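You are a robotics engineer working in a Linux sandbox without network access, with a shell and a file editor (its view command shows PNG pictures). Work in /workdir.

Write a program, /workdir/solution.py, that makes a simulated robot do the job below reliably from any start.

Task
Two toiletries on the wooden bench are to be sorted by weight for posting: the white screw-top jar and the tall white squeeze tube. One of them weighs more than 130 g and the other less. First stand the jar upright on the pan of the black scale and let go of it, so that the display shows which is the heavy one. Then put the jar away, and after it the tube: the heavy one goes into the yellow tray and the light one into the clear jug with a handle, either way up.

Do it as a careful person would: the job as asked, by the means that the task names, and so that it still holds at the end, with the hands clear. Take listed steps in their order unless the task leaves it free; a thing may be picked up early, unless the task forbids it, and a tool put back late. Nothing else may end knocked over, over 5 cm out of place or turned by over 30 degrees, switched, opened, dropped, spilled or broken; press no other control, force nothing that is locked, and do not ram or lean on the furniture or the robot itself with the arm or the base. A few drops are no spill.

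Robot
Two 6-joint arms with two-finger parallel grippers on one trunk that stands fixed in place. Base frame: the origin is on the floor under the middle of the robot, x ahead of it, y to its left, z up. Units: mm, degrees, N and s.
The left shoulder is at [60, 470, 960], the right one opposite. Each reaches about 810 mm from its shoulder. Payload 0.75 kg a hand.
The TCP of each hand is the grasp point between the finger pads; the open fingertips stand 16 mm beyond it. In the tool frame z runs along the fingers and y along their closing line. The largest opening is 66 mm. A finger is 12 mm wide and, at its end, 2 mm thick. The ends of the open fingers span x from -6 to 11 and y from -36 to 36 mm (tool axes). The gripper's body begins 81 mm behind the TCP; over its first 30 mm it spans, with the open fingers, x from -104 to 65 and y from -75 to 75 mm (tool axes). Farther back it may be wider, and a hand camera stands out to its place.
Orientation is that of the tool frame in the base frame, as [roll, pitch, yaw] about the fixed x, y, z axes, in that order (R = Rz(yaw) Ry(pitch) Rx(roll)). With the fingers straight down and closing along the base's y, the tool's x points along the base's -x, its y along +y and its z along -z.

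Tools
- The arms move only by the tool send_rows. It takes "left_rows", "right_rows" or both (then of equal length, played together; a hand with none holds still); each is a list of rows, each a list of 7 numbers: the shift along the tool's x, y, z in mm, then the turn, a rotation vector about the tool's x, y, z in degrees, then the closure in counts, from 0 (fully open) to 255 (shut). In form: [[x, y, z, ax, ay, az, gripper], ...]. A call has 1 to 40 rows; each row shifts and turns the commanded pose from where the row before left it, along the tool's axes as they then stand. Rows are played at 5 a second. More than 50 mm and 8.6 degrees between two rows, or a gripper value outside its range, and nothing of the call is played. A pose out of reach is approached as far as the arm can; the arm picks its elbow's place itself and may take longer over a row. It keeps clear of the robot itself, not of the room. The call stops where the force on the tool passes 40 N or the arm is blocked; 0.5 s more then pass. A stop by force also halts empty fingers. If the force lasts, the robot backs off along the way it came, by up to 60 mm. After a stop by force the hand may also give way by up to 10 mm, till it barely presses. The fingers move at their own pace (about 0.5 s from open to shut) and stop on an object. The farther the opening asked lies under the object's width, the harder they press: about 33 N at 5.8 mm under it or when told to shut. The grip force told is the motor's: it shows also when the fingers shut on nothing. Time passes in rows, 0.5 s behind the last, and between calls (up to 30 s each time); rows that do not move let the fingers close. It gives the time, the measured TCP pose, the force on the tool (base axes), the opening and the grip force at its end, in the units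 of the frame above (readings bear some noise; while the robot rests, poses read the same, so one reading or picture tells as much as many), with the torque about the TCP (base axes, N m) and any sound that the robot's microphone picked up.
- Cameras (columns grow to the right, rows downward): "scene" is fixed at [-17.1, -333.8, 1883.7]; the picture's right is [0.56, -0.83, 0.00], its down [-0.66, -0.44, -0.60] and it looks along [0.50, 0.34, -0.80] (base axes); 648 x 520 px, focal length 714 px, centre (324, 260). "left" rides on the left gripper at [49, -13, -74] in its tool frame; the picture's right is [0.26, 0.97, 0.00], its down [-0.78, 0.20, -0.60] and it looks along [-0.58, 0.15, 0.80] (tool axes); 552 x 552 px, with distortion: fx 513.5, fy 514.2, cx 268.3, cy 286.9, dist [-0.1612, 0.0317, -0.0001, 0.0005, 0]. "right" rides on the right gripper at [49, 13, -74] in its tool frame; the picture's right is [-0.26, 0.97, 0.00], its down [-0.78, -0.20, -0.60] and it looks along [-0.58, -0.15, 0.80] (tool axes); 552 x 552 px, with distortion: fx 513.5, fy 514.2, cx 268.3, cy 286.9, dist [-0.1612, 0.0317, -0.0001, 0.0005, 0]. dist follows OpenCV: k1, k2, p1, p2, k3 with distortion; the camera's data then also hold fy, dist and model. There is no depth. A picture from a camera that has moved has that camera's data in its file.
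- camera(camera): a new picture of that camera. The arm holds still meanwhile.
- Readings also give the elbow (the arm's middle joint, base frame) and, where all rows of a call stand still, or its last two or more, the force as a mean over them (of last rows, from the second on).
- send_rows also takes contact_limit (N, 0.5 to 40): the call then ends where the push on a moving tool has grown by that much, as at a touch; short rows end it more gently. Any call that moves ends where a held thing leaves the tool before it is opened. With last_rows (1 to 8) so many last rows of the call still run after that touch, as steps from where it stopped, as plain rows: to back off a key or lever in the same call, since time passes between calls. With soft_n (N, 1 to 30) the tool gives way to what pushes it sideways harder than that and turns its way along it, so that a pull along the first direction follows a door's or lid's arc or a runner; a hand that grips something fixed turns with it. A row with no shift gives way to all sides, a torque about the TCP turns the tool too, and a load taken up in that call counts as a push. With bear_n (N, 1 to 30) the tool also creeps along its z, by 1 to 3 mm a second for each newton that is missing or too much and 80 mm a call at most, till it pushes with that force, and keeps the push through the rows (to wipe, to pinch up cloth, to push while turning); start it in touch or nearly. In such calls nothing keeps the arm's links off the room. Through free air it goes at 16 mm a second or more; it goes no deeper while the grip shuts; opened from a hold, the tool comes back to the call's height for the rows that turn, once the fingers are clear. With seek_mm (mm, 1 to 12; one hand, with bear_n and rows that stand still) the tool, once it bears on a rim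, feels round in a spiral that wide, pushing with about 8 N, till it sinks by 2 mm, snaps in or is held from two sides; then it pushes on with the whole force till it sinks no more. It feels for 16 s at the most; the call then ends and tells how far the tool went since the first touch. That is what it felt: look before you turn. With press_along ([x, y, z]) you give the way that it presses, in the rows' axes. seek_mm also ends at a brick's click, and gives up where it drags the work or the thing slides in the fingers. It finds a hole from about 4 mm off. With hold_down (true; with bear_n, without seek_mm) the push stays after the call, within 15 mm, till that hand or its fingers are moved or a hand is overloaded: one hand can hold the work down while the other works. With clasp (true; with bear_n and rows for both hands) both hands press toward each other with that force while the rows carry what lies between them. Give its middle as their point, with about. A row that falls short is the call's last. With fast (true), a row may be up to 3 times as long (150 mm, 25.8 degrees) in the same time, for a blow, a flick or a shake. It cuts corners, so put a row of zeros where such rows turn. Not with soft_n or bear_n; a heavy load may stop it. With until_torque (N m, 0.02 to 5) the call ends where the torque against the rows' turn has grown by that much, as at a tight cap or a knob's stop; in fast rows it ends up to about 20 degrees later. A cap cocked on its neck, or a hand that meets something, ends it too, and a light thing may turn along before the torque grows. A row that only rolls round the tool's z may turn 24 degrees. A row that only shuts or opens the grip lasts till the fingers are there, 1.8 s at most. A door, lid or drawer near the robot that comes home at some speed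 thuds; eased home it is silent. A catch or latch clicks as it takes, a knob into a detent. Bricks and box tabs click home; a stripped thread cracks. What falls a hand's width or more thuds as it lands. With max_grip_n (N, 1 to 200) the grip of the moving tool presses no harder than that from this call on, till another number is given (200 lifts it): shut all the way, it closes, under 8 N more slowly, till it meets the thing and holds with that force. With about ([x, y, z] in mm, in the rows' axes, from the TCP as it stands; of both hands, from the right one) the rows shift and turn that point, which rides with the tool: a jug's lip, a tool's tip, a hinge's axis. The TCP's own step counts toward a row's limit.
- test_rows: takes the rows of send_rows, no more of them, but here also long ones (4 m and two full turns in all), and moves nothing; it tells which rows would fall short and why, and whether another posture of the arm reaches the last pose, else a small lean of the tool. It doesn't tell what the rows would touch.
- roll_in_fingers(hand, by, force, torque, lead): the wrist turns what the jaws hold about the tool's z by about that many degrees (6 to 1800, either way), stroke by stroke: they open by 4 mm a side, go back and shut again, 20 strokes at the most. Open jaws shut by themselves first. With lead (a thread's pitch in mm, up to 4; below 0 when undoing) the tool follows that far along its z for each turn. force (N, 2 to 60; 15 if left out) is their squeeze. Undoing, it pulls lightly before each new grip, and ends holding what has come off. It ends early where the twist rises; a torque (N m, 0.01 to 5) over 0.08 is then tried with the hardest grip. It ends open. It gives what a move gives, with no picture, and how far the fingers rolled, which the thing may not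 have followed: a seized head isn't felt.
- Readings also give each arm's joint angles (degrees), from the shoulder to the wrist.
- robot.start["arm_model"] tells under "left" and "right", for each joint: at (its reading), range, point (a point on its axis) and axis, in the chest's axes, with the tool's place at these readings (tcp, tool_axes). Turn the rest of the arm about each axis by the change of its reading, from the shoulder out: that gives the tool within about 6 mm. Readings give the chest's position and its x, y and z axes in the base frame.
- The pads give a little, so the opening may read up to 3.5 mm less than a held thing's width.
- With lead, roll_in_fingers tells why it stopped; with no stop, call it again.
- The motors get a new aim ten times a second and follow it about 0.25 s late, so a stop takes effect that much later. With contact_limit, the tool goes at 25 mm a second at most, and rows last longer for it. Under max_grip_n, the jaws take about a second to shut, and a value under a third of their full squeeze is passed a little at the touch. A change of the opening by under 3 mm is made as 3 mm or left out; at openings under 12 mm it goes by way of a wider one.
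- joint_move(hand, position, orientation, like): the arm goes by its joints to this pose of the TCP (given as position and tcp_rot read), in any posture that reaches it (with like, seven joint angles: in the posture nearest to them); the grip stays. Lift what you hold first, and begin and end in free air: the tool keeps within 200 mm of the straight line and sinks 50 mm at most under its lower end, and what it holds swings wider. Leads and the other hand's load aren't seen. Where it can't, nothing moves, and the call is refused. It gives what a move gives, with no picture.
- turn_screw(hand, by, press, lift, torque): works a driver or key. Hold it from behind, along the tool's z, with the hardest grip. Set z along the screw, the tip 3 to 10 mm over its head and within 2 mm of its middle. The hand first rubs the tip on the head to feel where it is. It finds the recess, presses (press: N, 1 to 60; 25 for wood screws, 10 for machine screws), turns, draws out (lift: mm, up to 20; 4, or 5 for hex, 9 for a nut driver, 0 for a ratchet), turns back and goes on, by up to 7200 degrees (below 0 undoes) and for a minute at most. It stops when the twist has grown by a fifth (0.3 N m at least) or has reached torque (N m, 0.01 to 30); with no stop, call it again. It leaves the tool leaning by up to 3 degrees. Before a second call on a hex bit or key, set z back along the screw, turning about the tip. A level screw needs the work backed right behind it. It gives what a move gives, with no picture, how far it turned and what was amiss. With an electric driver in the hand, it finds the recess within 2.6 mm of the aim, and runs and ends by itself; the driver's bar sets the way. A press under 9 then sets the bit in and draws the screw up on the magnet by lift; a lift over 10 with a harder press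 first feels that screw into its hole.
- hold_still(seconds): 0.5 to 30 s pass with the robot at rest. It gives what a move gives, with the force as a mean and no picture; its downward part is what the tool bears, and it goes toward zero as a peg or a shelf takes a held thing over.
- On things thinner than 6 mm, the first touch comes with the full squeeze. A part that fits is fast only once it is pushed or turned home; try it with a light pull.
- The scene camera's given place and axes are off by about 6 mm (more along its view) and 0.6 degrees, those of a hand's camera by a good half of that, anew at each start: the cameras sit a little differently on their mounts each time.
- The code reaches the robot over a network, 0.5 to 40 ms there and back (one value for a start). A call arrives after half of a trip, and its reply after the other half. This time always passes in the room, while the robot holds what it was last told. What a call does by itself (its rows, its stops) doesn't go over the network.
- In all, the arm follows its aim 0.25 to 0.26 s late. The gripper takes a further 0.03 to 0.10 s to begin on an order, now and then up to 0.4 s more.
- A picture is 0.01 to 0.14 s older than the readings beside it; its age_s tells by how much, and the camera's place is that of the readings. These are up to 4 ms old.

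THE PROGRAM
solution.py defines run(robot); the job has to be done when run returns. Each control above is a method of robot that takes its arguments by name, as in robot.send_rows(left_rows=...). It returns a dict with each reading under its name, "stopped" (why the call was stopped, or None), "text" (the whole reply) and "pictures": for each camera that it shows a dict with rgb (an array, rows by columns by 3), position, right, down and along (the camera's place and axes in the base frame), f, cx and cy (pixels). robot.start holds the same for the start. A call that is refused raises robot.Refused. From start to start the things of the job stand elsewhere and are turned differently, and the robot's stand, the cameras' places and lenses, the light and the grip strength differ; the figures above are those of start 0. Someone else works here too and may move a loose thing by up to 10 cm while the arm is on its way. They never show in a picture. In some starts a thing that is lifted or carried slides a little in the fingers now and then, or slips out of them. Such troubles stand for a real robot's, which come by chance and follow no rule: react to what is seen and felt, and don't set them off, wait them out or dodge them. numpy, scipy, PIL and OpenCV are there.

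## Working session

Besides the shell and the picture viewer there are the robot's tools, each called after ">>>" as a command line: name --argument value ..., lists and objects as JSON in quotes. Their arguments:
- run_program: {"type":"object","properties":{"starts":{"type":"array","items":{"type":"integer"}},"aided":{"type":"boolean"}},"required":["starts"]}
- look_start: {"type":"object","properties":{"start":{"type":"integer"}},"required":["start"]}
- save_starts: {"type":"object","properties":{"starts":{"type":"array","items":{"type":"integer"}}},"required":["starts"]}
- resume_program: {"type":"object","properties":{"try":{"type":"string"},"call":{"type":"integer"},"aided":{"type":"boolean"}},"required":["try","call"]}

Start 0 reads:
time_s: 0.0
left_position: [300.4, 470.1, 1157.6]
left_tcp_rot: [-179.9, -0.5, -180.0]
left_force: [-0.3, 0.3, -0.9]
left_wrist_torque: [0.07, 0.04, 0.0]
left_opening: 65.9
left_finger_force: 0.0
left_joint angles: [-0.1, -19.2, 0.0, 90.9, 0.1, 108.9, -0.2]
left_elbow: [16.9, 470.0, 1263.0]
right_position: [300.5, -469.8, 1158.2]
right_tcp_rot: [179.9, -0.4, 180.0]
right_force: [-0.5, 0.3, 0.5]
right_wrist_torque: [-0.02, -0.04, 0.0]
right_opening: 65.9
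right_finger_force: 0.0
right_joint angles: [0.0, -19.2, 0.0, 90.7, 0.1, 108.9, -0.1]
right_elbow: [17.9, -469.9, 1263.1]
chest position: [-0.1, -0.1, 960.1]
chest axes: [[1.0, 0.0, 0.0], [0.0, 1.0, 0.0], [0.0, 0.0, 1.0]]
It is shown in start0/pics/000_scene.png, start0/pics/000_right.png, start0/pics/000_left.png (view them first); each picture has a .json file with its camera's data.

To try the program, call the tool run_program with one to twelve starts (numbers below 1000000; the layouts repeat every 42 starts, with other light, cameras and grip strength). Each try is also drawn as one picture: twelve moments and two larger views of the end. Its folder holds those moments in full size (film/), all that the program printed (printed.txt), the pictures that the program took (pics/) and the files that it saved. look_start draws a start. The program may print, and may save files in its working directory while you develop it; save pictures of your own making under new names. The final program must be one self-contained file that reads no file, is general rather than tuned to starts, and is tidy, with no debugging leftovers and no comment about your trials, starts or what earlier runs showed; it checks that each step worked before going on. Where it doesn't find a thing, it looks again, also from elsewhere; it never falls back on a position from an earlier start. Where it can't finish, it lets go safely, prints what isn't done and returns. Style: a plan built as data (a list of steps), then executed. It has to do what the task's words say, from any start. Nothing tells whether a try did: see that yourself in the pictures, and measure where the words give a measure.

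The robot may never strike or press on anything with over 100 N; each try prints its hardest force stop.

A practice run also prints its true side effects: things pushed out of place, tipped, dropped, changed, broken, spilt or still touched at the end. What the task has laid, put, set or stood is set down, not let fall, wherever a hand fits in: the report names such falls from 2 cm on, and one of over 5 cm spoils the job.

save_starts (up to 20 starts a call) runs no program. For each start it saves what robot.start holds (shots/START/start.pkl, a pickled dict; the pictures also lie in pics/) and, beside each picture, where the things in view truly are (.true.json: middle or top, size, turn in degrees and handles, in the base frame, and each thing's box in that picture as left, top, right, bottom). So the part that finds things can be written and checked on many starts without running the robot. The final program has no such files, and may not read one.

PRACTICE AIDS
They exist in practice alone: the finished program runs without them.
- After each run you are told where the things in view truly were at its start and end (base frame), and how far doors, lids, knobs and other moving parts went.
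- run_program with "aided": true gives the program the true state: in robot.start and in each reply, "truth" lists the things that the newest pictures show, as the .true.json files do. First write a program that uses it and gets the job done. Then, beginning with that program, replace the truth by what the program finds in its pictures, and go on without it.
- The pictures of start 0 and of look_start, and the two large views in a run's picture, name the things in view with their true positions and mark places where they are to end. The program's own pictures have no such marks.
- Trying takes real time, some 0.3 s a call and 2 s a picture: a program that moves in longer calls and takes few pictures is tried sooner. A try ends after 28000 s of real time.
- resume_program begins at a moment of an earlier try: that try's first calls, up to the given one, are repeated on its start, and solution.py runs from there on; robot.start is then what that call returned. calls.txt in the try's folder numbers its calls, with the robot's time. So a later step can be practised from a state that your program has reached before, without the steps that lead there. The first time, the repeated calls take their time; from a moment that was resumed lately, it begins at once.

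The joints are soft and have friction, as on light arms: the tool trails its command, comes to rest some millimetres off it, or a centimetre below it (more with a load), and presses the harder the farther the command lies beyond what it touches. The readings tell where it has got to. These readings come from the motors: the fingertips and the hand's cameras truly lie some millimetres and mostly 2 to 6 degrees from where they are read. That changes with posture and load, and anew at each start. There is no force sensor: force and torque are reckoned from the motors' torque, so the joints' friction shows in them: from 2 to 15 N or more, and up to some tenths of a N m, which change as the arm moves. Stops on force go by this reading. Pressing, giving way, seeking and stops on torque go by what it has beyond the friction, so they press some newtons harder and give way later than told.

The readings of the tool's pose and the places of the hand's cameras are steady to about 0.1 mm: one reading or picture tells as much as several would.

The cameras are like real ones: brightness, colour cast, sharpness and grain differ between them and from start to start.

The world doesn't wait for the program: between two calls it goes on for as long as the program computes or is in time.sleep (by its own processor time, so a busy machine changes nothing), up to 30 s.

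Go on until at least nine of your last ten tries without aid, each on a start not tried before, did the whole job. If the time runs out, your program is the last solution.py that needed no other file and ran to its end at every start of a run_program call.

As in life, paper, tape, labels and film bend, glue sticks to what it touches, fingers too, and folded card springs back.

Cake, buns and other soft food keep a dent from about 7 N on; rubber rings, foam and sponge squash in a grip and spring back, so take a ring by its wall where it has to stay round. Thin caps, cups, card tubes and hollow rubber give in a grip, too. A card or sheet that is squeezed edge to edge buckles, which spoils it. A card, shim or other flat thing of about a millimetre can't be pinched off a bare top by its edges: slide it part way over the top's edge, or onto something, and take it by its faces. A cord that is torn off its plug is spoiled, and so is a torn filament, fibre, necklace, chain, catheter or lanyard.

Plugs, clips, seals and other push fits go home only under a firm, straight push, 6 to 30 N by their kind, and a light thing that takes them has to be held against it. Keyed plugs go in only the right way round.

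```bash
cd /workdir; ls -laR . | head -50; for f in start0/pics/*.json; do echo $f; cat $f; echo; done; nproc; python3 --version; pip list 2>/dev/null
```

```text
.:
total 16
drwxr-xr-x  4 agent agent 4096 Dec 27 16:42 .
drwxr-xr-x 22 root  root  4096 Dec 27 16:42 ..
drwxr-xr-x  2 agent agent 4096 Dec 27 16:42 pics
drwxr-xr-x  3 agent agent 4096 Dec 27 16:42 start0

./pics:
total 8
drwxr-xr-x 2 agent agent 4096 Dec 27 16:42 .
drwxr-xr-x 4 agent agent 4096 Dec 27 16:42 ..

./start0:
total 12
drwxr-xr-x 3 agent agent 4096 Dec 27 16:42 .
drwxr-xr-x 4 agent agent 4096 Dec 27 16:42 ..
drwxr-xr-x 2 agent agent 4096 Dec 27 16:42 pics

./start0/pics:
total 1164
drwxr-xr-x 2 agent agent   4096 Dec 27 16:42 .
drwxr-xr-x 3 agent agent   4096 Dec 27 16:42 ..
-rw-r--r-- 1 agent agent    275 Jan  1  1970 000_left.json
-rw-r--r-- 1 agent agent 353875 Jan  1  1970 000_left.png
-rw-r--r-- 1 agent agent    277 Jan  1  1970 000_right.json
-rw-r--r-- 1 agent agent 302997 Jan  1  1970 000_right.png
-rw-r--r-- 1 agent agent    195 Jan  1  1970 000_scene.json
-rw-r--r-- 1 agent agent 509459 Jan  1  1970 000_scene.png
start0/pics/000_left.json
{"position": [251.3, 457.6, 1231.7], "right": [-0.2566, 0.9666, 0.0013], "down": [0.7809, 0.2066, 0.5895], "along": [0.5695, 0.1523, -0.8077], "f": 513.5, "cx": 268.3, "cy": 286.9, "fy": 514.2, "dist": [-0.1612, 0.0317, -0.0001, 0.0005, 0], "model": "radial", "age_s": 0.051}
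start0/pics/000_right.json
{"position": [253.2, -456.8, 1233.0], "right": [0.2543, 0.9671, -0.0006], "down": [0.7806, -0.2049, 0.5905], "along": [0.5709, -0.1506, -0.807], "f": 513.5, "cx": 268.3, "cy": 286.9, "fy": 514.2, "dist": [-0.1612, 0.0317, -0.0001, 0.0005, 0], "model": "radial", "age_s": 0.046}
start0/pics/000_scene.json
{"position": [-17.1, -333.8, 1883.7], "right": [0.5572, -0.8304, 0.0], "down": [-0.6618, -0.4441, -0.604], "along": [0.5016, 0.3365, -0.797], "f": 714.3, "cx": 324.0, "cy": 260.0, "age_s": 0.094}
2
Python 3.13.15
```

View /workdir/start0/pics/000_scene.png

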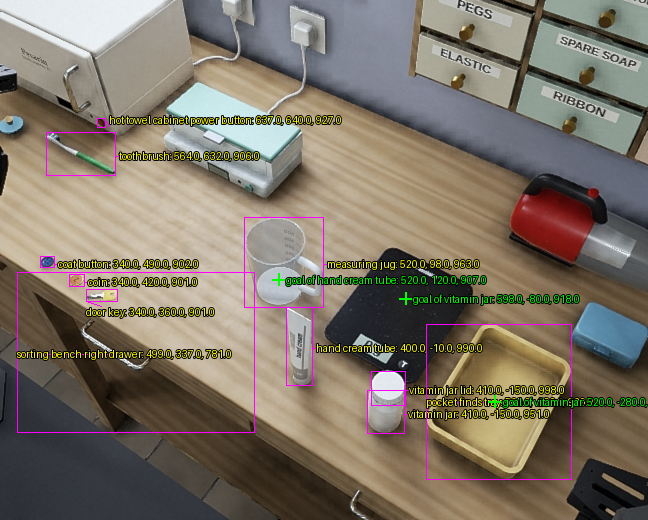

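View /workdir/start0/pics/000_right.png

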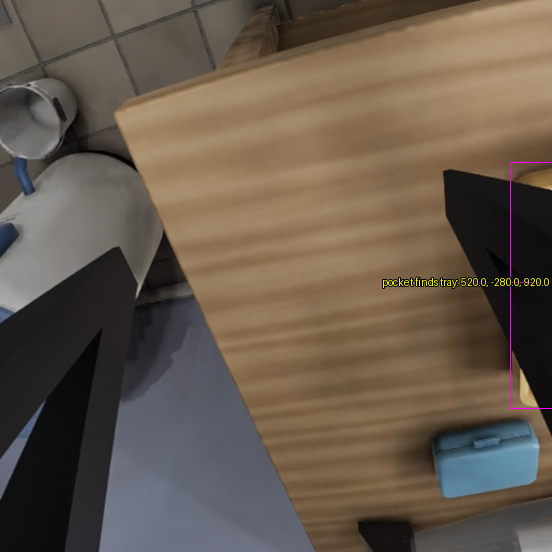

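View /workdir/start0/pics/000_left.png

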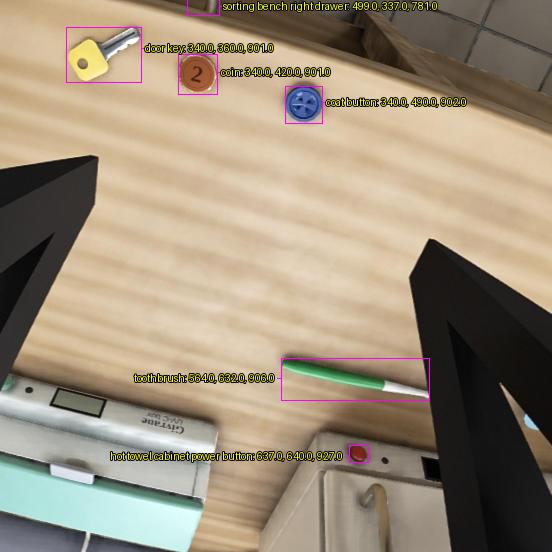

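>>> save_starts --starts '[0,1,2,3,4,5,6,7,8,9,10,11,12,13,14,15,16,17,18,19]'

```text
shots/0: start.pkl, pics/000_scene.true.json, pics/000_right.true.json, pics/000_left.true.json
shots/1: start.pkl, pics/000_scene.true.json, pics/000_right.true.json, pics/000_left.true.json
shots/2: start.pkl, pics/000_scene.true.json, pics/000_right.true.json, pics/000_left.true.json
shots/3: start.pkl, pics/000_scene.true.json, pics/000_right.true.json, pics/000_left.true.json
shots/4: start.pkl, pics/000_scene.true.json, pics/000_right.true.json, pics/000_left.true.json
shots/5: start.pkl, pics/000_scene.true.json, pics/000_right.true.json, pics/000_left.true.json
shots/6: start.pkl, pics/000_scene.true.json, pics/000_right.true.json, pics/000_left.true.json
shots/7: start.pkl, pics/000_scene.true.json, pics/000_right.true.json, pics/000_left.true.json
shots/8: start.pkl, pics/000_scene.true.json, pics/000_right.true.json, pics/000_left.true.json
shots/9: start.pkl, pics/000_scene.true.json, pics/000_right.true.json, pics/000_left.true.json
shots/10: start.pkl, pics/000_scene.true.json, pics/000_right.true.json, pics/000_left.true.json
shots/11: start.pkl, pics/000_scene.true.json, pics/000_right.true.json, pics/000_left.true.json
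shots/12: start.pkl, pics/000_scene.true.json, pics/000_right.true.json, pics/000_left.true.json
shots/13: start.pkl, pics/000_scene.true.json, pics/000_right.true.json, pics/000_left.true.json
shots/14: start.pkl, pics/000_scene.true.json, pics/000_right.true.json, pics/000_left.true.json
shots/15: start.pkl, pics/000_scene.true.json, pics/000_right.true.json, pics/000_left.true.json
shots/16: start.pkl, pics/000_scene.true.json, pics/000_right.true.json, pics/000_left.true.json
shots/17: start.pkl, pics/000_scene.true.json, pics/000_right.true.json, pics/000_left.true.json
shots/18: start.pkl, pics/000_scene.true.json, pics/000_right.true.json, pics/000_left.true.json
shots/19: start.pkl, pics/000_scene.true.json, pics/000_right.true.json, pics/000_left.true.json
```

```bash
cd /workdir; ls -R shots/0; cat shots/0/pics/000_scene.true.json; echo; python3 -c "
import pickle
s=pickle.load(open('shots/0/start.pkl','rb'))
for k,v in s.items():
    if k=='pictures':
        for c,p in v.items(): print(c,{a:(b if a!='rgb' else b.shape) for a,b in p.items()})
    else: print(k,':',v)
"; python3 -c "
import numpy,scipy,cv2,PIL;print(numpy.__version__,scipy.__version__,cv2.__version__,PIL.__version__)"; python3 -c "import torch"; python3 -c "import sklearn"; python3 -c "import matplotlib"; which gcc g++ cc; free -g
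```

```text
shots/0:
pics
start.pkl

shots/0/pics:
000_left.json
000_left.png
000_left.true.json
000_right.json
000_right.png
000_right.true.json
000_scene.json
000_scene.png
000_scene.true.json
{"time_s": 0.0, "things": [{"name": "vitamin jar", "centre": [410.0, -150.0, 951.0], "size": [50.0, 50.0, 103.0], "yaw": 90.0, "tilt": 0, "foot_top_z": [900.0, 1003.0], "box": [367, 390, 404, 433]}, {"name": "dosing scale pan", "top": [598.0, -80.0, 918.0], "size": [146.0, 140.0], "yaw": -90.0}, {"name": "pocket finds tray inside", "top": [520.0, -280.0, 904.0], "size": [176.0, 116.0], "yaw": -180.0}, {"name": "hand cream tube", "centre": [400.0, -10.0, 990.0], "size": [43.0, 31.0, 180.0], "yaw": 90.0, "tilt": 0, "foot_top_z": [900.0, 1080.0], "box": [286, 307, 312, 385]}, {"name": "measuring jug", "centre": [520.0, 98.0, 963.0], "size": [139.0, 96.0, 125.0], "yaw": 90.0, "tilt": 0, "foot_top_z": [900.0, 1025.0], "box": [244, 217, 323, 307]}, {"name": "coat button", "centre": [340.0, 490.0, 902.0], "size": [24.0, 23.0, 4.0], "yaw": 90.0, "tilt": 0, "foot_top_z": [900.0, 904.0], "box": [40, 256, 54, 267]}, {"name": "coin", "centre": [340.0, 420.0, 901.0], "size": [24.0, 24.0, 2.0], "yaw": 90.0, "tilt": 0, "foot_top_z": [900.0, 902.0], "box": [69, 274, 84, 286]}, {"name": "door key", "centre": [340.0, 360.0, 901.0], "size": [50.0, 23.0, 2.0], "yaw": 130.0, "tilt": 0, "foot_top_z": [900.0, 902.0], "box": [86, 289, 117, 301]}, {"name": "vitamin jar lid", "centre": [410.0, -150.0, 998.0], "size": [45.0, 45.0, 16.0], "yaw": 90.0, "tilt": 0, "foot_top_z": [990.0, 1006.0], "box": [371, 371, 405, 405]}, {"name": "pocket finds tray", "centre": [520.0, -280.0, 920.0], "size": [200.0, 140.0, 40.0], "yaw": -180.0, "tilt": 0, "foot_top_z": [900.0, 940.0], "box": [426, 324, 571, 479]}, {"name":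 "toothbrush", "centre": [564.0, 632.0, 906.0], "size": [12.0, 17.0, 184.0], "yaw": -158.0, "tilt": 90, "foot_top_z": [900.0, 912.0], "box": [46, 132, 115, 175]}, {"name": "hot towel cabinet power button", "centre": [637.0, 640.0, 927.0], "handles": [[634.0, 640.0, 927.0]], "moves": "slides", "axis": [1.0, 0.0, 0.0], "now": -0.0, "shut_open": [0.0, 3.0], "box": [97, 118, 105, 127]}, {"name": "sorting bench right drawer", "centre": [499.0, 337.0, 781.0], "handles": [[298.0, 338.0, 799.0]], "moves": "slides", "axis": [-1.0, 0.0, 0.0], "now": 0.0, "shut_open": [0.0, 336.0], "box": [17, 272, 254, 432]}]}
stopped : None
text : time_s: 0.0
left_position: [300.4, 470.1, 1157.6]
left_tcp_rot: [-179.9, -0.5, -180.0]
left_force: [-0.3, 0.3, -0.9]
left_wrist_torque: [0.07, 0.04, 0.0]
left_opening: 65.9
left_finger_force: 0.0
left_joint angles: [-0.1, -19.2, 0.0, 90.9, 0.1, 108.9, -0.2]
left_elbow: [16.9, 470.0, 1263.0]
right_position: [300.5, -469.8, 1158.2]
right_tcp_rot: [179.9, -0.4, 180.0]
right_force: [-0.5, 0.3, 0.5]
right_wrist_torque: [-0.02, -0.04, 0.0]
right_opening: 65.9
right_finger_force: 0.0
right_joint angles: [0.0, -19.2, 0.0, 90.7, 0.1, 108.9, -0.1]
right_elbow: [17.9, -469.9, 1263.1]
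chest position: [-0.1, -0.1, 960.1]
chest axes: [[1.0, 0.0, 0.0], [0.0, 1.0, 0.0], [0.0, 0.0, 1.0]]
time_s : 0.0
left_position : [300.4, 470.1, 1157.6]
left_tcp_rot : [-179.9, -0.5, -180.0]
left_force : [-0.3, 0.3, -0.9]
left_wrist_torque : [0.07, 0.04, 0.0]
left_opening : 65.9
left_finger_force : 0.0
left_joint angles : [-0.1, -19.2, 0.0, 90.9, 0.1, 108.9, -0.2]
left_elbow : [16.9, 470.0, 1263.0]
right_position : [300.5, -469.8, 1158.2]
right_tcp_rot : [179.9, -0.4, 180.0]
right_force : [-0.5, 0.3, 0.5]
right_wrist_torque : [-0.02, -0.04, 0.0]
right_opening : 65.9
right_finger_force : 0.0
right_joint angles : [0.0, -19.2, 0.0, 90.7, 0.1, 108.9, -0.1]
right_elbow : [17.9, -469.9, 1263.1]
chest position : [-0.1, -0.1, 960.1]
chest axes : [[1.0, 0.0, 0.0], [0.0, 1.0, 0.0], [0.0, 0.0, 1.0]]
scene {'position': array([ -17.1, -333.8, 1883.7]), 'right': array([ 0.5572, -0.8304,  0.    ]), 'down': array([-0.6618, -0.4441, -0.604 ]), 'along': array([ 0.5016,  0.3365, -0.797 ]), 'f': 714.3, 'cx': 324.0, 'cy': 260.0, 'age_s': 0.094, 'rgb': (520, 648, 3)}
right {'position': array([ 253.2, -456.8, 1233. ]), 'right': array([ 2.543e-01,  9.671e-01, -6.000e-04]), 'down': array([ 0.7806, -0.2049,  0.5905]), 'along': array([ 0.5709, -0.1506, -0.807 ]), 'f': 513.5, 'cx': 268.3, 'cy': 286.9, 'fy': 514.2, 'dist': array([-1.612e-01,  3.170e-02, -1.000e-04,  5.000e-04,  0.000e+00]), 'model': 'radial', 'age_s': 0.046, 'rgb': (552, 552, 3)}
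left {'position': array([ 251.3,  457.6, 1231.7]), 'right': array([-0.2566,  0.9666,  0.0013]), 'down': array([0.7809, 0.2066, 0.5895]), 'along': array([ 0.5695,  0.1523, -0.8077]), 'f': 513.5, 'cx': 268.3, 'cy': 286.9, 'fy': 514.2, 'dist': array([-1.612e-01,  3.170e-02, -1.000e-04,  5.000e-04,  0.000e+00]), 'model': 'radial', 'age_s': 0.051, 'rgb': (552, 552, 3)}
arm_model : {'left': {'at': [-0.12, -19.23, 0.0, 90.88, 0.08, 108.88, -0.18], 'range': [[-175.0, 175.0], [-104.0, 70.0], [0.0, 0.0], [2.0, 178.0], [-175.0, 175.0], [-105.0, 126.0], [-175.0, 175.0]], 'point': [[60.0, 470.0, -48.0], [60.0, 470.0, 0.0], [60.0, 470.0, 0.0], [17.4, 469.9, 302.9], [207.2, 470.3, 365.9], [302.1, 470.5, 397.4], [301.2, 470.4, 292.6]], 'axis': [[0.0, 0.0, -1.0], [-0.0021, 1.0, 0.0], [0.0, 0.0, 0.0], [-0.0021, 1.0, 0.0], [-0.9491, -0.002, -0.3149], [-0.0017, 1.0, -0.0012], [0.0091, 0.0013, 1.0]], 'slides': [False, False, False, False, False, False, False], 'tcp': [300.4, 470.3, 197.6], 'tool_axes': [[-1.0, 0.0007, 0.0083], [0.0007, 1.0, -0.0013], [-0.0083, -0.0013, -1.0]]}, 'right': {'at': [-0.01, -19.21, 0.0, 90.73, 0.08, 108.92, -0.07], 'range': [[-175.0, 175.0], [-104.0, 70.0], [0.0, 0.0], [2.0, 178.0], [-175.0, 175.0], [-105.0, 126.0], [-175.0, 175.0]], 'point': [[60.0, -470.0, -48.1], [60.0, -470.0, 0.0], [60.0, -470.0, 0.0], [17.5, -470.0, 302.9], [207.2, -470.0, 366.3], [302.0, -470.0, 398.0], [301.2, -469.9, 293.2]], 'axis': [[0.0, 0.0, 1.0], [0.0002, 1.0, 0.0], [0.0, 0.0, 0.0], [0.0002, 1.0, 0.0], [0.9484, -0.0002, 0.317], [-0.0002, 1.0, 0.0013], [-0.0077, 0.0013, -1.0]], 'slides': [False, False, False, False, False, False, False], 'tcp': [300.6, -469.8, 198.2], 'tool_axes': [[-1.0, -0.0007, 0.0069], [-0.0007, 1.0, 0.0013], [-0.0069, 0.0013, -1.0]]}}
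2.3.5 1.16.1 4.12.0 12.3.0
               total        used        free      shared  buff/cache   available
Mem:               3           0           3           0           0           3
Swap:              0           0           0Traceback (most recent call last):
  File "<string>", line 1, in <module>
    import torch
ModuleNotFoundError: No module named 'torch'
Traceback (most recent call last):
  File "<string>", line 1, in <module>
    import sklearn
ModuleNotFoundError: No module named 'sklearn'
Traceback (most recent call last):
  File "<string>", line 1, in <module>
    import matplotlib
ModuleNotFoundError: No module named 'matplotlib'
which: no gcc in (/usr/local/sbin:/usr/local/bin:/usr/sbin:/usr/bin:/sbin:/bin)
which: no g++ in (/usr/local/sbin:/usr/local/bin:/usr/sbin:/usr/bin:/sbin:/bin)
which: no cc in (/usr/local/sbin:/usr/local/bin:/usr/sbin:/usr/bin:/sbin:/bin)
```

>>> save_starts --starts '[20,21,22,23,24,25,26,27,28,29,30,31,32,33,34,35,36,37,38,39]'

```text
shots/20: start.pkl, pics/000_scene.true.json, pics/000_right.true.json, pics/000_left.true.json
shots/21: start.pkl, pics/000_scene.true.json, pics/000_right.true.json, pics/000_left.true.json
shots/22: start.pkl, pics/000_scene.true.json, pics/000_right.true.json, pics/000_left.true.json
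shots/23: start.pkl, pics/000_scene.true.json, pics/000_right.true.json, pics/000_left.true.json
shots/24: start.pkl, pics/000_scene.true.json, pics/000_right.true.json, pics/000_left.true.json
shots/25: start.pkl, pics/000_scene.true.json, pics/000_right.true.json, pics/000_left.true.json
shots/26: start.pkl, pics/000_scene.true.json, pics/000_right.true.json, pics/000_left.true.json
shots/27: start.pkl, pics/000_scene.true.json, pics/000_right.true.json, pics/000_left.true.json
shots/28: start.pkl, pics/000_scene.true.json, pics/000_right.true.json, pics/000_left.true.json
shots/29: start.pkl, pics/000_scene.true.json, pics/000_right.true.json, pics/000_left.true.json
shots/30: start.pkl, pics/000_scene.true.json, pics/000_right.true.json, pics/000_left.true.json
shots/31: start.pkl, pics/000_scene.true.json, pics/000_right.true.json, pics/000_left.true.json
shots/32: start.pkl, pics/000_scene.true.json, pics/000_right.true.json, pics/000_left.true.json
shots/33: start.pkl, pics/000_scene.true.json, pics/000_right.true.json, pics/000_left.true.json
shots/34: start.pkl, pics/000_scene.true.json, pics/000_right.true.json, pics/000_left.true.json
shots/35: start.pkl, pics/000_scene.true.json, pics/000_right.true.json, pics/000_left.true.json
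shots/36: start.pkl, pics/000_scene.true.json, pics/000_right.true.json, pics/000_left.true.json
shots/37: start.pkl, pics/000_scene.true.json, pics/000_right.true.json, pics/000_left.true.json
shots/38: start.pkl, pics/000_scene.true.json, pics/000_right.true.json, pics/000_left.true.json
shots/39: start.pkl, pics/000_scene.true.json, pics/000_right.true.json, pics/000_left.true.json
```

>>> save_starts --starts '[40,41,42,43,44,45,46,47,48,49,50,51,52,53,54,55,56,57,58,59]'

```text
shots/40: start.pkl, pics/000_scene.true.json, pics/000_right.true.json, pics/000_left.true.json
shots/41: start.pkl, pics/000_scene.true.json, pics/000_right.true.json, pics/000_left.true.json
shots/42: start.pkl, pics/000_scene.true.json, pics/000_right.true.json, pics/000_left.true.json
shots/43: start.pkl, pics/000_scene.true.json, pics/000_right.true.json, pics/000_left.true.json
shots/44: start.pkl, pics/000_scene.true.json, pics/000_right.true.json, pics/000_left.true.json
shots/45: start.pkl, pics/000_scene.true.json, pics/000_right.true.json, pics/000_left.true.json
shots/46: start.pkl, pics/000_scene.true.json, pics/000_right.true.json, pics/000_left.true.json
shots/47: start.pkl, pics/000_scene.true.json, pics/000_right.true.json, pics/000_left.true.json
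shots/48: start.pkl, pics/000_scene.true.json, pics/000_right.true.json, pics/000_left.true.json
shots/49: start.pkl, pics/000_scene.true.json, pics/000_right.true.json, pics/000_left.true.json
shots/50: start.pkl, pics/000_scene.true.json, pics/000_right.true.json, pics/000_left.true.json
shots/51: start.pkl, pics/000_scene.true.json, pics/000_right.true.json, pics/000_left.true.json
shots/52: start.pkl, pics/000_scene.true.json, pics/000_right.true.json, pics/000_left.true.json
shots/53: start.pkl, pics/000_scene.true.json, pics/000_right.true.json, pics/000_left.true.json
shots/54: start.pkl, pics/000_scene.true.json, pics/000_right.true.json, pics/000_left.true.json
shots/55: start.pkl, pics/000_scene.true.json, pics/000_right.true.json, pics/000_left.true.json
shots/56: start.pkl, pics/000_scene.true.json, pics/000_right.true.json, pics/000_left.true.json
shots/57: start.pkl, pics/000_scene.true.json, pics/000_right.true.json, pics/000_left.true.json
shots/58: start.pkl, pics/000_scene.true.json, pics/000_right.true.json, pics/000_left.true.json
shots/59: start.pkl, pics/000_scene.true.json, pics/000_right.true.json, pics/000_left.true.json
```

```bash
cd /workdir; mkdir -p dev; cat > dev/tab.py <<'E'
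import json,pickle,glob,os
for i in sorted(int(os.path.basename(d)) for d in glob.glob('shots/*')):
    s=pickle.load(open(f'shots/{i}/start.pkl','rb'))
    t={x['name']:x for x in json.load(open(f'shots/{i}/pics/000_scene.true.json'))['things']}
    o=f'{i:3d} '
    for n,a in [('vitamin jar','jar'),('hand cream tube','tube'),('dosing scale pan','pan'),('measuring jug','jug'),('pocket finds tray','tray')]:
        if n in t:
            x=t[n]; c=x.get('centre',x.get('top'))
            o+=f"{a} {c[0]:.0f},{c[1]:.0f},{c[2]:.0f} y{x['yaw']:.0f} {'x'.join('%d'%v for v in x['size'])} | "
        else: o+=a+' none | '
    p=s['pictures']['scene']
    print(o,p['position'],p['f'],p['rgb'].shape[:2])
E
python3 dev/tab.py
```

```text
  0 jar 410,-150,951 y90 50x50x103 | tube 400,-10,990 y90 43x31x180 | pan 598,-80,918 y-90 146x140 | jug 520,98,963 y90 139x96x125 | tray 520,-280,920 y-180 200x140x40 |  [ -17.1 -333.8 1883.7] 714.3 (520, 648)
  1 jar 410,-50,951 y90 50x50x103 | tube 400,90,990 y90 43x31x180 | pan 598,20,918 y-90 146x140 | jug 520,198,963 y90 139x96x125 | tray 520,-180,920 y-180 200x140x40 |  [ 120.1  610.4 1768.3] 568.4 (520, 648)
  2 jar 410,-50,951 y90 50x50x103 | tube 400,90,990 y90 43x31x180 | pan 598,20,918 y-90 146x140 | jug 520,198,963 y90 139x96x125 | tray 520,-180,920 y-180 200x140x40 |  [ 644.4  743.4 1636.2] 714.3 (520, 648)
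  3 jar 460,-50,951 y90 50x50x103 | tube 450,90,990 y90 43x31x180 | pan 648,20,918 y-90 146x140 | jug 570,198,963 y90 139x96x125 | tray none |  [ 219.   520.9 1872.7] 714.3 (520, 648)
  4 jar 410,-50,951 y90 50x50x103 | tube 400,90,990 y90 43x31x180 | pan 598,20,918 y-90 146x140 | jug 520,198,963 y90 139x96x125 | tray 520,-180,920 y-180 200x140x40 |  [ 841.  -659.9 1616.4] 572.6 (520, 648)
  5 jar 410,-50,951 y90 50x50x103 | tube 400,90,990 y90 43x31x180 | pan 598,20,918 y-90 146x140 | jug 520,198,963 y90 139x96x125 | tray 520,-180,920 y-180 200x140x40 |  [ 755.5  711.5 1617.1] 693.0 (520, 648)
  6 jar 410,-50,951 y90 50x50x103 | tube 400,90,990 y90 43x31x180 | pan 598,20,918 y-90 146x140 | jug 520,198,963 y90 139x96x125 | tray 520,-180,920 y-180 200x140x40 |  [ 753.9 -460.6 1857.7] 563.5 (520, 648)
  7 jar 410,-50,951 y90 50x50x103 | tube 400,90,990 y90 43x31x180 | pan 598,20,918 y-90 146x140 | jug 520,198,963 y90 139x96x125 | tray 520,-180,920 y-180 200x140x40 |  [ 541.7  625.2 1802.8] 652.0 (520, 648)
  8 jar 460,-50,951 y90 50x50x103 | tube 450,90,990 y90 43x31x180 | pan 648,20,918 y-90 146x140 | jug 570,198,963 y90 139x96x125 | tray none |  [ 831.7 -658.4 1689.4] 571.5 (520, 648)
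  9 jar 410,-50,951 y90 50x50x103 | tube 400,90,990 y90 43x31x180 | pan 598,20,918 y-90 146x140 | jug 520,198,963 y90 139x96x125 | tray 520,-180,920 y-180 200x140x40 |  [ 767.4 -732.7 1570.1] 570.9 (520, 648)
 10 jar 410,-50,951 y90 50x50x103 | tube 400,90,990 y90 43x31x180 | pan 598,20,918 y-90 146x140 | jug 520,198,963 y90 139x96x125 | tray 520,-180,920 y-180 200x140x40 |  [ 706.  -583.9 1790. ] 655.1 (520, 648)
 11 jar 410,0,951 y90 50x50x103 | tube 400,140,990 y90 43x31x180 | pan 598,70,918 y-90 146x140 | jug 520,248,963 y90 139x96x125 | tray none |  [ 518.8 -745.  1677.3] 560.1 (520, 648)
 12 jar 460,-50,951 y90 50x50x103 | tube 450,90,990 y90 43x31x180 | pan 648,20,918 y-90 146x140 | jug 570,198,963 y90 139x96x125 | tray none |  [ 550.5 -812.6 1590.9] 598.8 (520, 648)
 13 jar 460,0,951 y90 50x50x103 | tube 450,140,990 y90 43x31x180 | pan 648,70,918 y-90 146x140 | jug 570,248,963 y90 139x96x125 | tray none |  [ 813.4 -748.5 1556.1] 601.5 (520, 648)
 14 jar 410,-50,951 y90 50x50x103 | tube 400,90,990 y90 43x31x180 | pan 598,20,918 y-90 146x140 | jug 520,198,963 y90 139x96x125 | tray 520,-180,920 y-180 200x140x40 |  [ 738.  -649.7 1704.3] 564.3 (520, 648)
 15 jar 410,-50,951 y90 50x50x103 | tube 400,90,990 y90 43x31x180 | pan 598,20,918 y-90 146x140 | jug 520,198,963 y90 139x96x125 | tray 520,-180,920 y-180 200x140x40 |  [  19.4  424.5 1859.8] 714.3 (520, 648)
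 16 jar 410,-50,951 y90 50x50x103 | tube 400,90,990 y90 43x31x180 | pan 598,20,918 y-90 146x140 | jug 520,198,963 y90 139x96x125 | tray 520,-180,920 y-180 200x140x40 |  [ 718.1 -461.7 1874.2] 565.7 (520, 648)
 17 jar 410,-50,951 y90 50x50x103 | tube 400,90,990 y90 43x31x180 | pan 598,20,918 y-90 146x140 | jug 520,198,963 y90 139x96x125 | tray 520,-180,920 y-180 200x140x40 |  [ 419.5 -629.4 1809.9] 652.9 (520, 648)
 18 jar 410,-50,951 y90 50x50x103 | tube 400,90,990 y90 43x31x180 | pan 598,20,918 y-90 146x140 | jug 520,198,963 y90 139x96x125 | tray 520,-180,920 y-180 200x140x40 |  [ 643.4 -868.9 2037.1] 714.3 (520, 648)
 19 jar 410,-100,951 y90 50x50x103 | tube 400,40,990 y90 43x31x180 | pan 598,-30,918 y-90 146x140 | jug 520,148,963 y90 139x96x125 | tray 520,-230,920 y-180 200x140x40 |  [ 753.4 -827.5 2043.6] 714.3 (520, 648)
 20 jar 410,-50,951 y90 50x50x103 | tube 400,90,990 y90 43x31x180 | pan 598,20,918 y-90 146x140 | jug 520,198,963 y90 139x96x125 | tray 520,-180,920 y-180 200x140x40 |  [ 585.3 -822.1 2091.2] 714.3 (520, 648)
 21 jar 410,-100,951 y90 50x50x103 | tube 400,40,990 y90 43x31x180 | pan 598,-30,918 y-90 146x140 | jug 520,148,963 y90 139x96x125 | tray 520,-230,920 y-180 200x140x40 |  [ 782.2 -670.5 1650.7] 540.7 (520, 648)
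 22 jar 410,-50,951 y90 50x50x103 | tube 400,90,990 y90 43x31x180 | pan 598,20,918 y-90 146x140 | jug 520,198,963 y90 139x96x125 | tray 520,-180,920 y-180 200x140x40 |  [-218.1 -706.  1989.7] 714.3 (520, 648)
 23 jar 410,0,951 y90 50x50x103 | tube 400,140,990 y90 43x31x180 | pan 598,70,918 y-90 146x140 | jug 520,248,963 y90 139x96x125 | tray none |  [-118.9  566.1 1641.9] 663.6 (520, 648)
 24 jar 410,-100,951 y90 50x50x103 | tube 400,40,990 y90 43x31x180 | pan 598,-30,918 y-90 146x140 | jug 520,148,963 y90 139x96x125 | tray 520,-230,920 y-180 200x140x40 |  [-138.   629.7 2099.1] 714.3 (520, 648)
 25 jar 460,0,951 y90 50x50x103 | tube 450,140,990 y90 43x31x180 | pan 648,70,918 y-90 146x140 | jug 570,248,963 y90 139x96x125 | tray none |  [ 370.7 -637.6 1790.5] 633.0 (520, 648)
 26 jar 410,-50,951 y90 50x50x103 | tube 400,90,990 y90 43x31x180 | pan 598,20,918 y-90 146x140 | jug 520,198,963 y90 139x96x125 | tray 520,-180,920 y-180 200x140x40 |  [ 668.2  584.7 1804.4] 714.3 (520, 648)
 27 jar 410,-100,951 y90 50x50x103 | tube 400,40,990 y90 43x31x180 | pan 598,-30,918 y-90 146x140 | jug 520,148,963 y90 139x96x125 | tray 520,-230,920 y-180 200x140x40 |  [ 579.1 -707.6 1701.6] 546.2 (520, 648)
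 28 jar 460,-100,951 y90 50x50x103 | tube 450,40,990 y90 43x31x180 | pan 648,-30,918 y-90 146x140 | jug 570,148,963 y90 139x96x125 | tray 570,-230,920 y-180 200x140x40 |  [ 815.7 -654.5 1703.5] 542.2 (520, 648)
 29 jar 460,0,951 y90 50x50x103 | tube 450,140,990 y90 43x31x180 | pan 648,70,918 y-90 146x140 | jug 570,248,963 y90 139x96x125 | tray none |  [ 862.1 -629.5 1671.2] 590.1 (520, 648)
 30 jar 410,-150,951 y90 50x50x103 | tube 400,-10,990 y90 43x31x180 | pan 598,-80,918 y-90 146x140 | jug 520,98,963 y90 139x96x125 | tray 520,-280,920 y-180 200x140x40 |  [ 646.   831.6 1637.7] 714.3 (520, 648)
 31 jar 410,-50,951 y90 50x50x103 | tube 400,90,990 y90 43x31x180 | pan 598,20,918 y-90 146x140 | jug 520,198,963 y90 139x96x125 | tray 520,-180,920 y-180 200x140x40 |  [ 160.   495.6 1870.3] 714.3 (520, 648)
 32 jar 410,-50,951 y90 50x50x103 | tube 400,90,990 y90 43x31x180 | pan 598,20,918 y-90 146x140 | jug 520,198,963 y90 139x96x125 | tray 520,-180,920 y-180 200x140x40 |  [ -85.2  459.7 1767.1] 714.3 (520, 648)
 33 jar 410,-50,951 y90 50x50x103 | tube 400,90,990 y90 43x31x180 | pan 598,20,918 y-90 146x140 | jug 520,198,963 y90 139x96x125 | tray 520,-180,920 y-180 200x140x40 |  [ 652.  -779.9 1564.9] 575.8 (520, 648)
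 34 jar 410,-50,951 y90 50x50x103 | tube 400,90,990 y90 43x31x180 | pan 598,20,918 y-90 146x140 | jug 520,198,963 y90 139x96x125 | tray 520,-180,920 y-180 200x140x40 |  [ 527.8 -807.9 1568.4] 594.5 (520, 648)
 35 jar 410,-50,951 y90 50x50x103 | tube 400,90,990 y90 43x31x180 | pan 598,20,918 y-90 146x140 | jug 520,198,963 y90 139x96x125 | tray 520,-180,920 y-180 200x140x40 |  [ 702.3 -755.8 1579.8] 572.0 (520, 648)
 36 jar 410,-100,951 y90 50x50x103 | tube 400,40,990 y90 43x31x180 | pan 598,-30,918 y-90 146x140 | jug 520,148,963 y90 139x96x125 | tray 520,-230,920 y-180 200x140x40 |  [ 273.  -690.5 1735. ] 604.9 (520, 648)
 37 jar 410,-50,951 y90 50x50x103 | tube 400,90,990 y90 43x31x180 | pan 598,20,918 y-90 146x140 | jug 520,198,963 y90 139x96x125 | tray 520,-180,920 y-180 200x140x40 |  [ 565.6 -561.4 1852.1] 549.1 (520, 648)
 38 jar 410,-50,951 y90 50x50x103 | tube 400,90,990 y90 43x31x180 | pan 598,20,918 y-90 146x140 | jug 520,198,963 y90 139x96x125 | tray 520,-180,920 y-180 200x140x40 |  [ 443.6 -967.4 1965. ] 714.3 (520, 648)
 39 jar 410,-50,951 y90 50x50x103 | tube 400,90,990 y90 43x31x180 | pan 598,20,918 y-90 146x140 | jug 520,198,963 y90 139x96x125 | tray 520,-180,920 y-180 200x140x40 |  [ 765.6  562.3 1775.3] 714.3 (520, 648)
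 40 jar 410,-50,951 y90 50x50x103 | tube 400,90,990 y90 43x31x180 | pan 598,20,918 y-90 146x140 | jug 520,198,963 y90 139x96x125 | tray 520,-180,920 y-180 200x140x40 |  [ 627.9  557.8 1837.6] 714.3 (520, 648)
 41 jar 460,0,951 y90 50x50x103 | tube 450,140,990 y90 43x31x180 | pan 648,70,918 y-90 146x140 | jug 570,248,963 y90 139x96x125 | tray none |  [ 716.2 -772.1 1603. ] 607.8 (520, 648)
 42 jar 410,-150,951 y90 50x50x103 | tube 400,-10,990 y90 43x31x180 | pan 598,-80,918 y-90 146x140 | jug 520,99,963 y90 139x96x125 | tray 520,-280,920 y-180 200x140x40 |  [ 729.1 -598.6 1725.1] 580.2 (520, 648)
 43 jar 410,-50,951 y90 50x50x103 | tube 400,90,990 y90 43x31x180 | pan 598,20,918 y-90 146x140 | jug 520,198,963 y90 139x96x125 | tray 520,-180,920 y-180 200x140x40 |  [ 515.3 -679.3 1752.3] 580.3 (520, 648)
 44 jar 410,-50,951 y90 50x50x103 | tube 400,90,990 y90 43x31x180 | pan 598,20,918 y-90 146x140 | jug 520,198,963 y90 139x96x125 | tray 520,-180,920 y-180 200x140x40 |  [ 613.3 -656.  1756.2] 571.6 (520, 648)
 45 jar 460,-50,951 y90 50x50x103 | tube 450,90,990 y90 43x31x180 | pan 648,20,918 y-90 146x140 | jug 570,198,963 y90 139x96x125 | tray none |  [ 193.5  505.5 1874.7] 714.3 (520, 648)
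 46 jar 410,-50,951 y90 50x50x103 | tube 400,90,990 y90 43x31x180 | pan 598,20,918 y-90 146x140 | jug 520,198,963 y90 139x96x125 | tray 520,-180,920 y-180 200x140x40 |  [ 844.6 -688.4 1571.9] 572.8 (520, 648)
 47 jar 410,-50,951 y90 50x50x103 | tube 400,90,990 y90 43x31x180 | pan 598,20,918 y-90 146x140 | jug 520,198,963 y90 139x96x125 | tray 520,-180,920 y-180 200x140x40 |  [ 832.9  615.5 2168.4] 714.3 (520, 648)
 48 jar 410,-50,951 y90 50x50x103 | tube 400,90,990 y90 43x31x180 | pan 598,20,918 y-90 146x140 | jug 520,198,963 y90 139x96x125 | tray 520,-180,920 y-180 200x140x40 |  [ 547.6 -802.7 1573. ] 590.2 (520, 648)
 49 jar 410,-50,951 y90 50x50x103 | tube 400,90,990 y90 43x31x180 | pan 598,20,918 y-90 146x140 | jug 520,198,963 y90 139x96x125 | tray 520,-180,920 y-180 200x140x40 |  [ 436.5 -677.  1763.5] 590.8 (520, 648)
 50 jar 460,-50,951 y90 50x50x103 | tube 450,90,990 y90 43x31x180 | pan 648,20,918 y-90 146x140 | jug 570,198,963 y90 139x96x125 | tray none |  [ -15.4 -775.  2046.8] 689.3 (520, 648)
 51 jar 410,-50,951 y90 50x50x103 | tube 400,90,990 y90 43x31x180 | pan 598,20,918 y-90 146x140 | jug 520,198,963 y90 139x96x125 | tray 520,-180,920 y-180 200x140x40 |  [ 119.1  488.  1867.5] 714.3 (520, 648)
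 52 jar 410,-50,951 y90 50x50x103 | tube 400,90,990 y90 43x31x180 | pan 598,20,918 y-90 146x140 | jug 520,198,963 y90 139x96x125 | tray 520,-180,920 y-180 200x140x40 |  [ 594.3 -645.9 1772.8] 573.0 (520, 648)
 53 jar 410,0,951 y90 50x50x103 | tube 400,140,990 y90 43x31x180 | pan 598,70,918 y-90 146x140 | jug 520,248,963 y90 139x96x125 | tray none |  [ 831.4 -369.1 1834.3] 538.1 (520, 648)
 54 jar 460,-50,951 y90 50x50x103 | tube 450,90,990 y90 43x31x180 | pan 648,20,918 y-90 146x140 | jug 570,198,963 y90 139x96x125 | tray none |  [ 491.3 -817.9 1589.6] 616.1 (520, 648)
 55 jar 460,0,951 y90 50x50x103 | tube 450,140,990 y90 43x31x180 | pan 648,70,918 y-90 146x140 | jug 570,248,963 y90 139x96x125 | tray none |  [ 636.8  734.  1692.9] 714.3 (520, 648)
 56 jar 410,-50,951 y90 50x50x103 | tube 400,90,990 y90 43x31x180 | pan 598,20,918 y-90 146x140 | jug 520,198,963 y90 139x96x125 | tray 520,-180,920 y-180 200x140x40 |  [ 769.7 -456.2 1852.7] 563.2 (520, 648)
 57 jar 410,-50,951 y90 50x50x103 | tube 400,90,990 y90 43x31x180 | pan 598,20,918 y-90 146x140 | jug 520,198,963 y90 139x96x125 | tray 520,-180,920 y-180 200x140x40 |  [ 731.1 -537.3 1814.6] 657.2 (520, 648)
 58 jar 410,-50,951 y90 50x50x103 | tube 400,90,990 y90 43x31x180 | pan 598,20,918 y-90 146x140 | jug 520,198,963 y90 139x96x125 | tray 520,-180,920 y-180 200x140x40 |  [ 708.4 -892.9 1994.5] 714.3 (520, 648)
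 59 jar 410,-50,951 y90 50x50x103 | tube 400,90,990 y90 43x31x180 | pan 598,20,918 y-90 146x140 | jug 520,198,963 y90 139x96x125 | tray 520,-180,920 y-180 200x140x40 |  [ -92.8  445.1 1768.4] 714.3 (520, 648)
```

```bash
cd /workdir; cat > dev/mont.py <<'E'
import sys,pickle,numpy as np,cv2
def mont(ims,cols,out,scale=1.0):
    h=max(i.shape[0] for i in ims); w=max(i.shape[1] for i in ims)
    rows=(len(ims)+cols-1)//cols
    M=np.zeros((rows*h,cols*w,3),np.uint8)
    for k,i in enumerate(ims):
        if i.ndim==2: i=np.dstack([i]*3)
        M[k//cols*h:k//cols*h+i.shape[0],k%cols*w:k%cols*w+i.shape[1]]=i
    if scale!=1: M=cv2.resize(M,None,fx=scale,fy=scale,interpolation=cv2.INTER_AREA if scale<1 else cv2.INTER_CUBIC)
    cv2.imwrite(out,M[...,::-1])
if __name__=='__main__':
    ims=[]
    for i in sys.argv[2:]:
        s=pickle.load(open(f'shots/{i}/start.pkl','rb'))
        im=s['pictures']['scene']['rgb'].copy()
        cv2.putText(im,i,(5,25),0,0.9,(255,0,0),2)
        ims.append(im)
    mont(ims,3,sys.argv[1])
E
python3 dev/mont.py dev/m1.png 1 2 3 4 5 6 7 8 9; python3 dev/mont.py dev/m2.png 10 11 12 13 15 18 22 23 24
```

```text
(no output)
```

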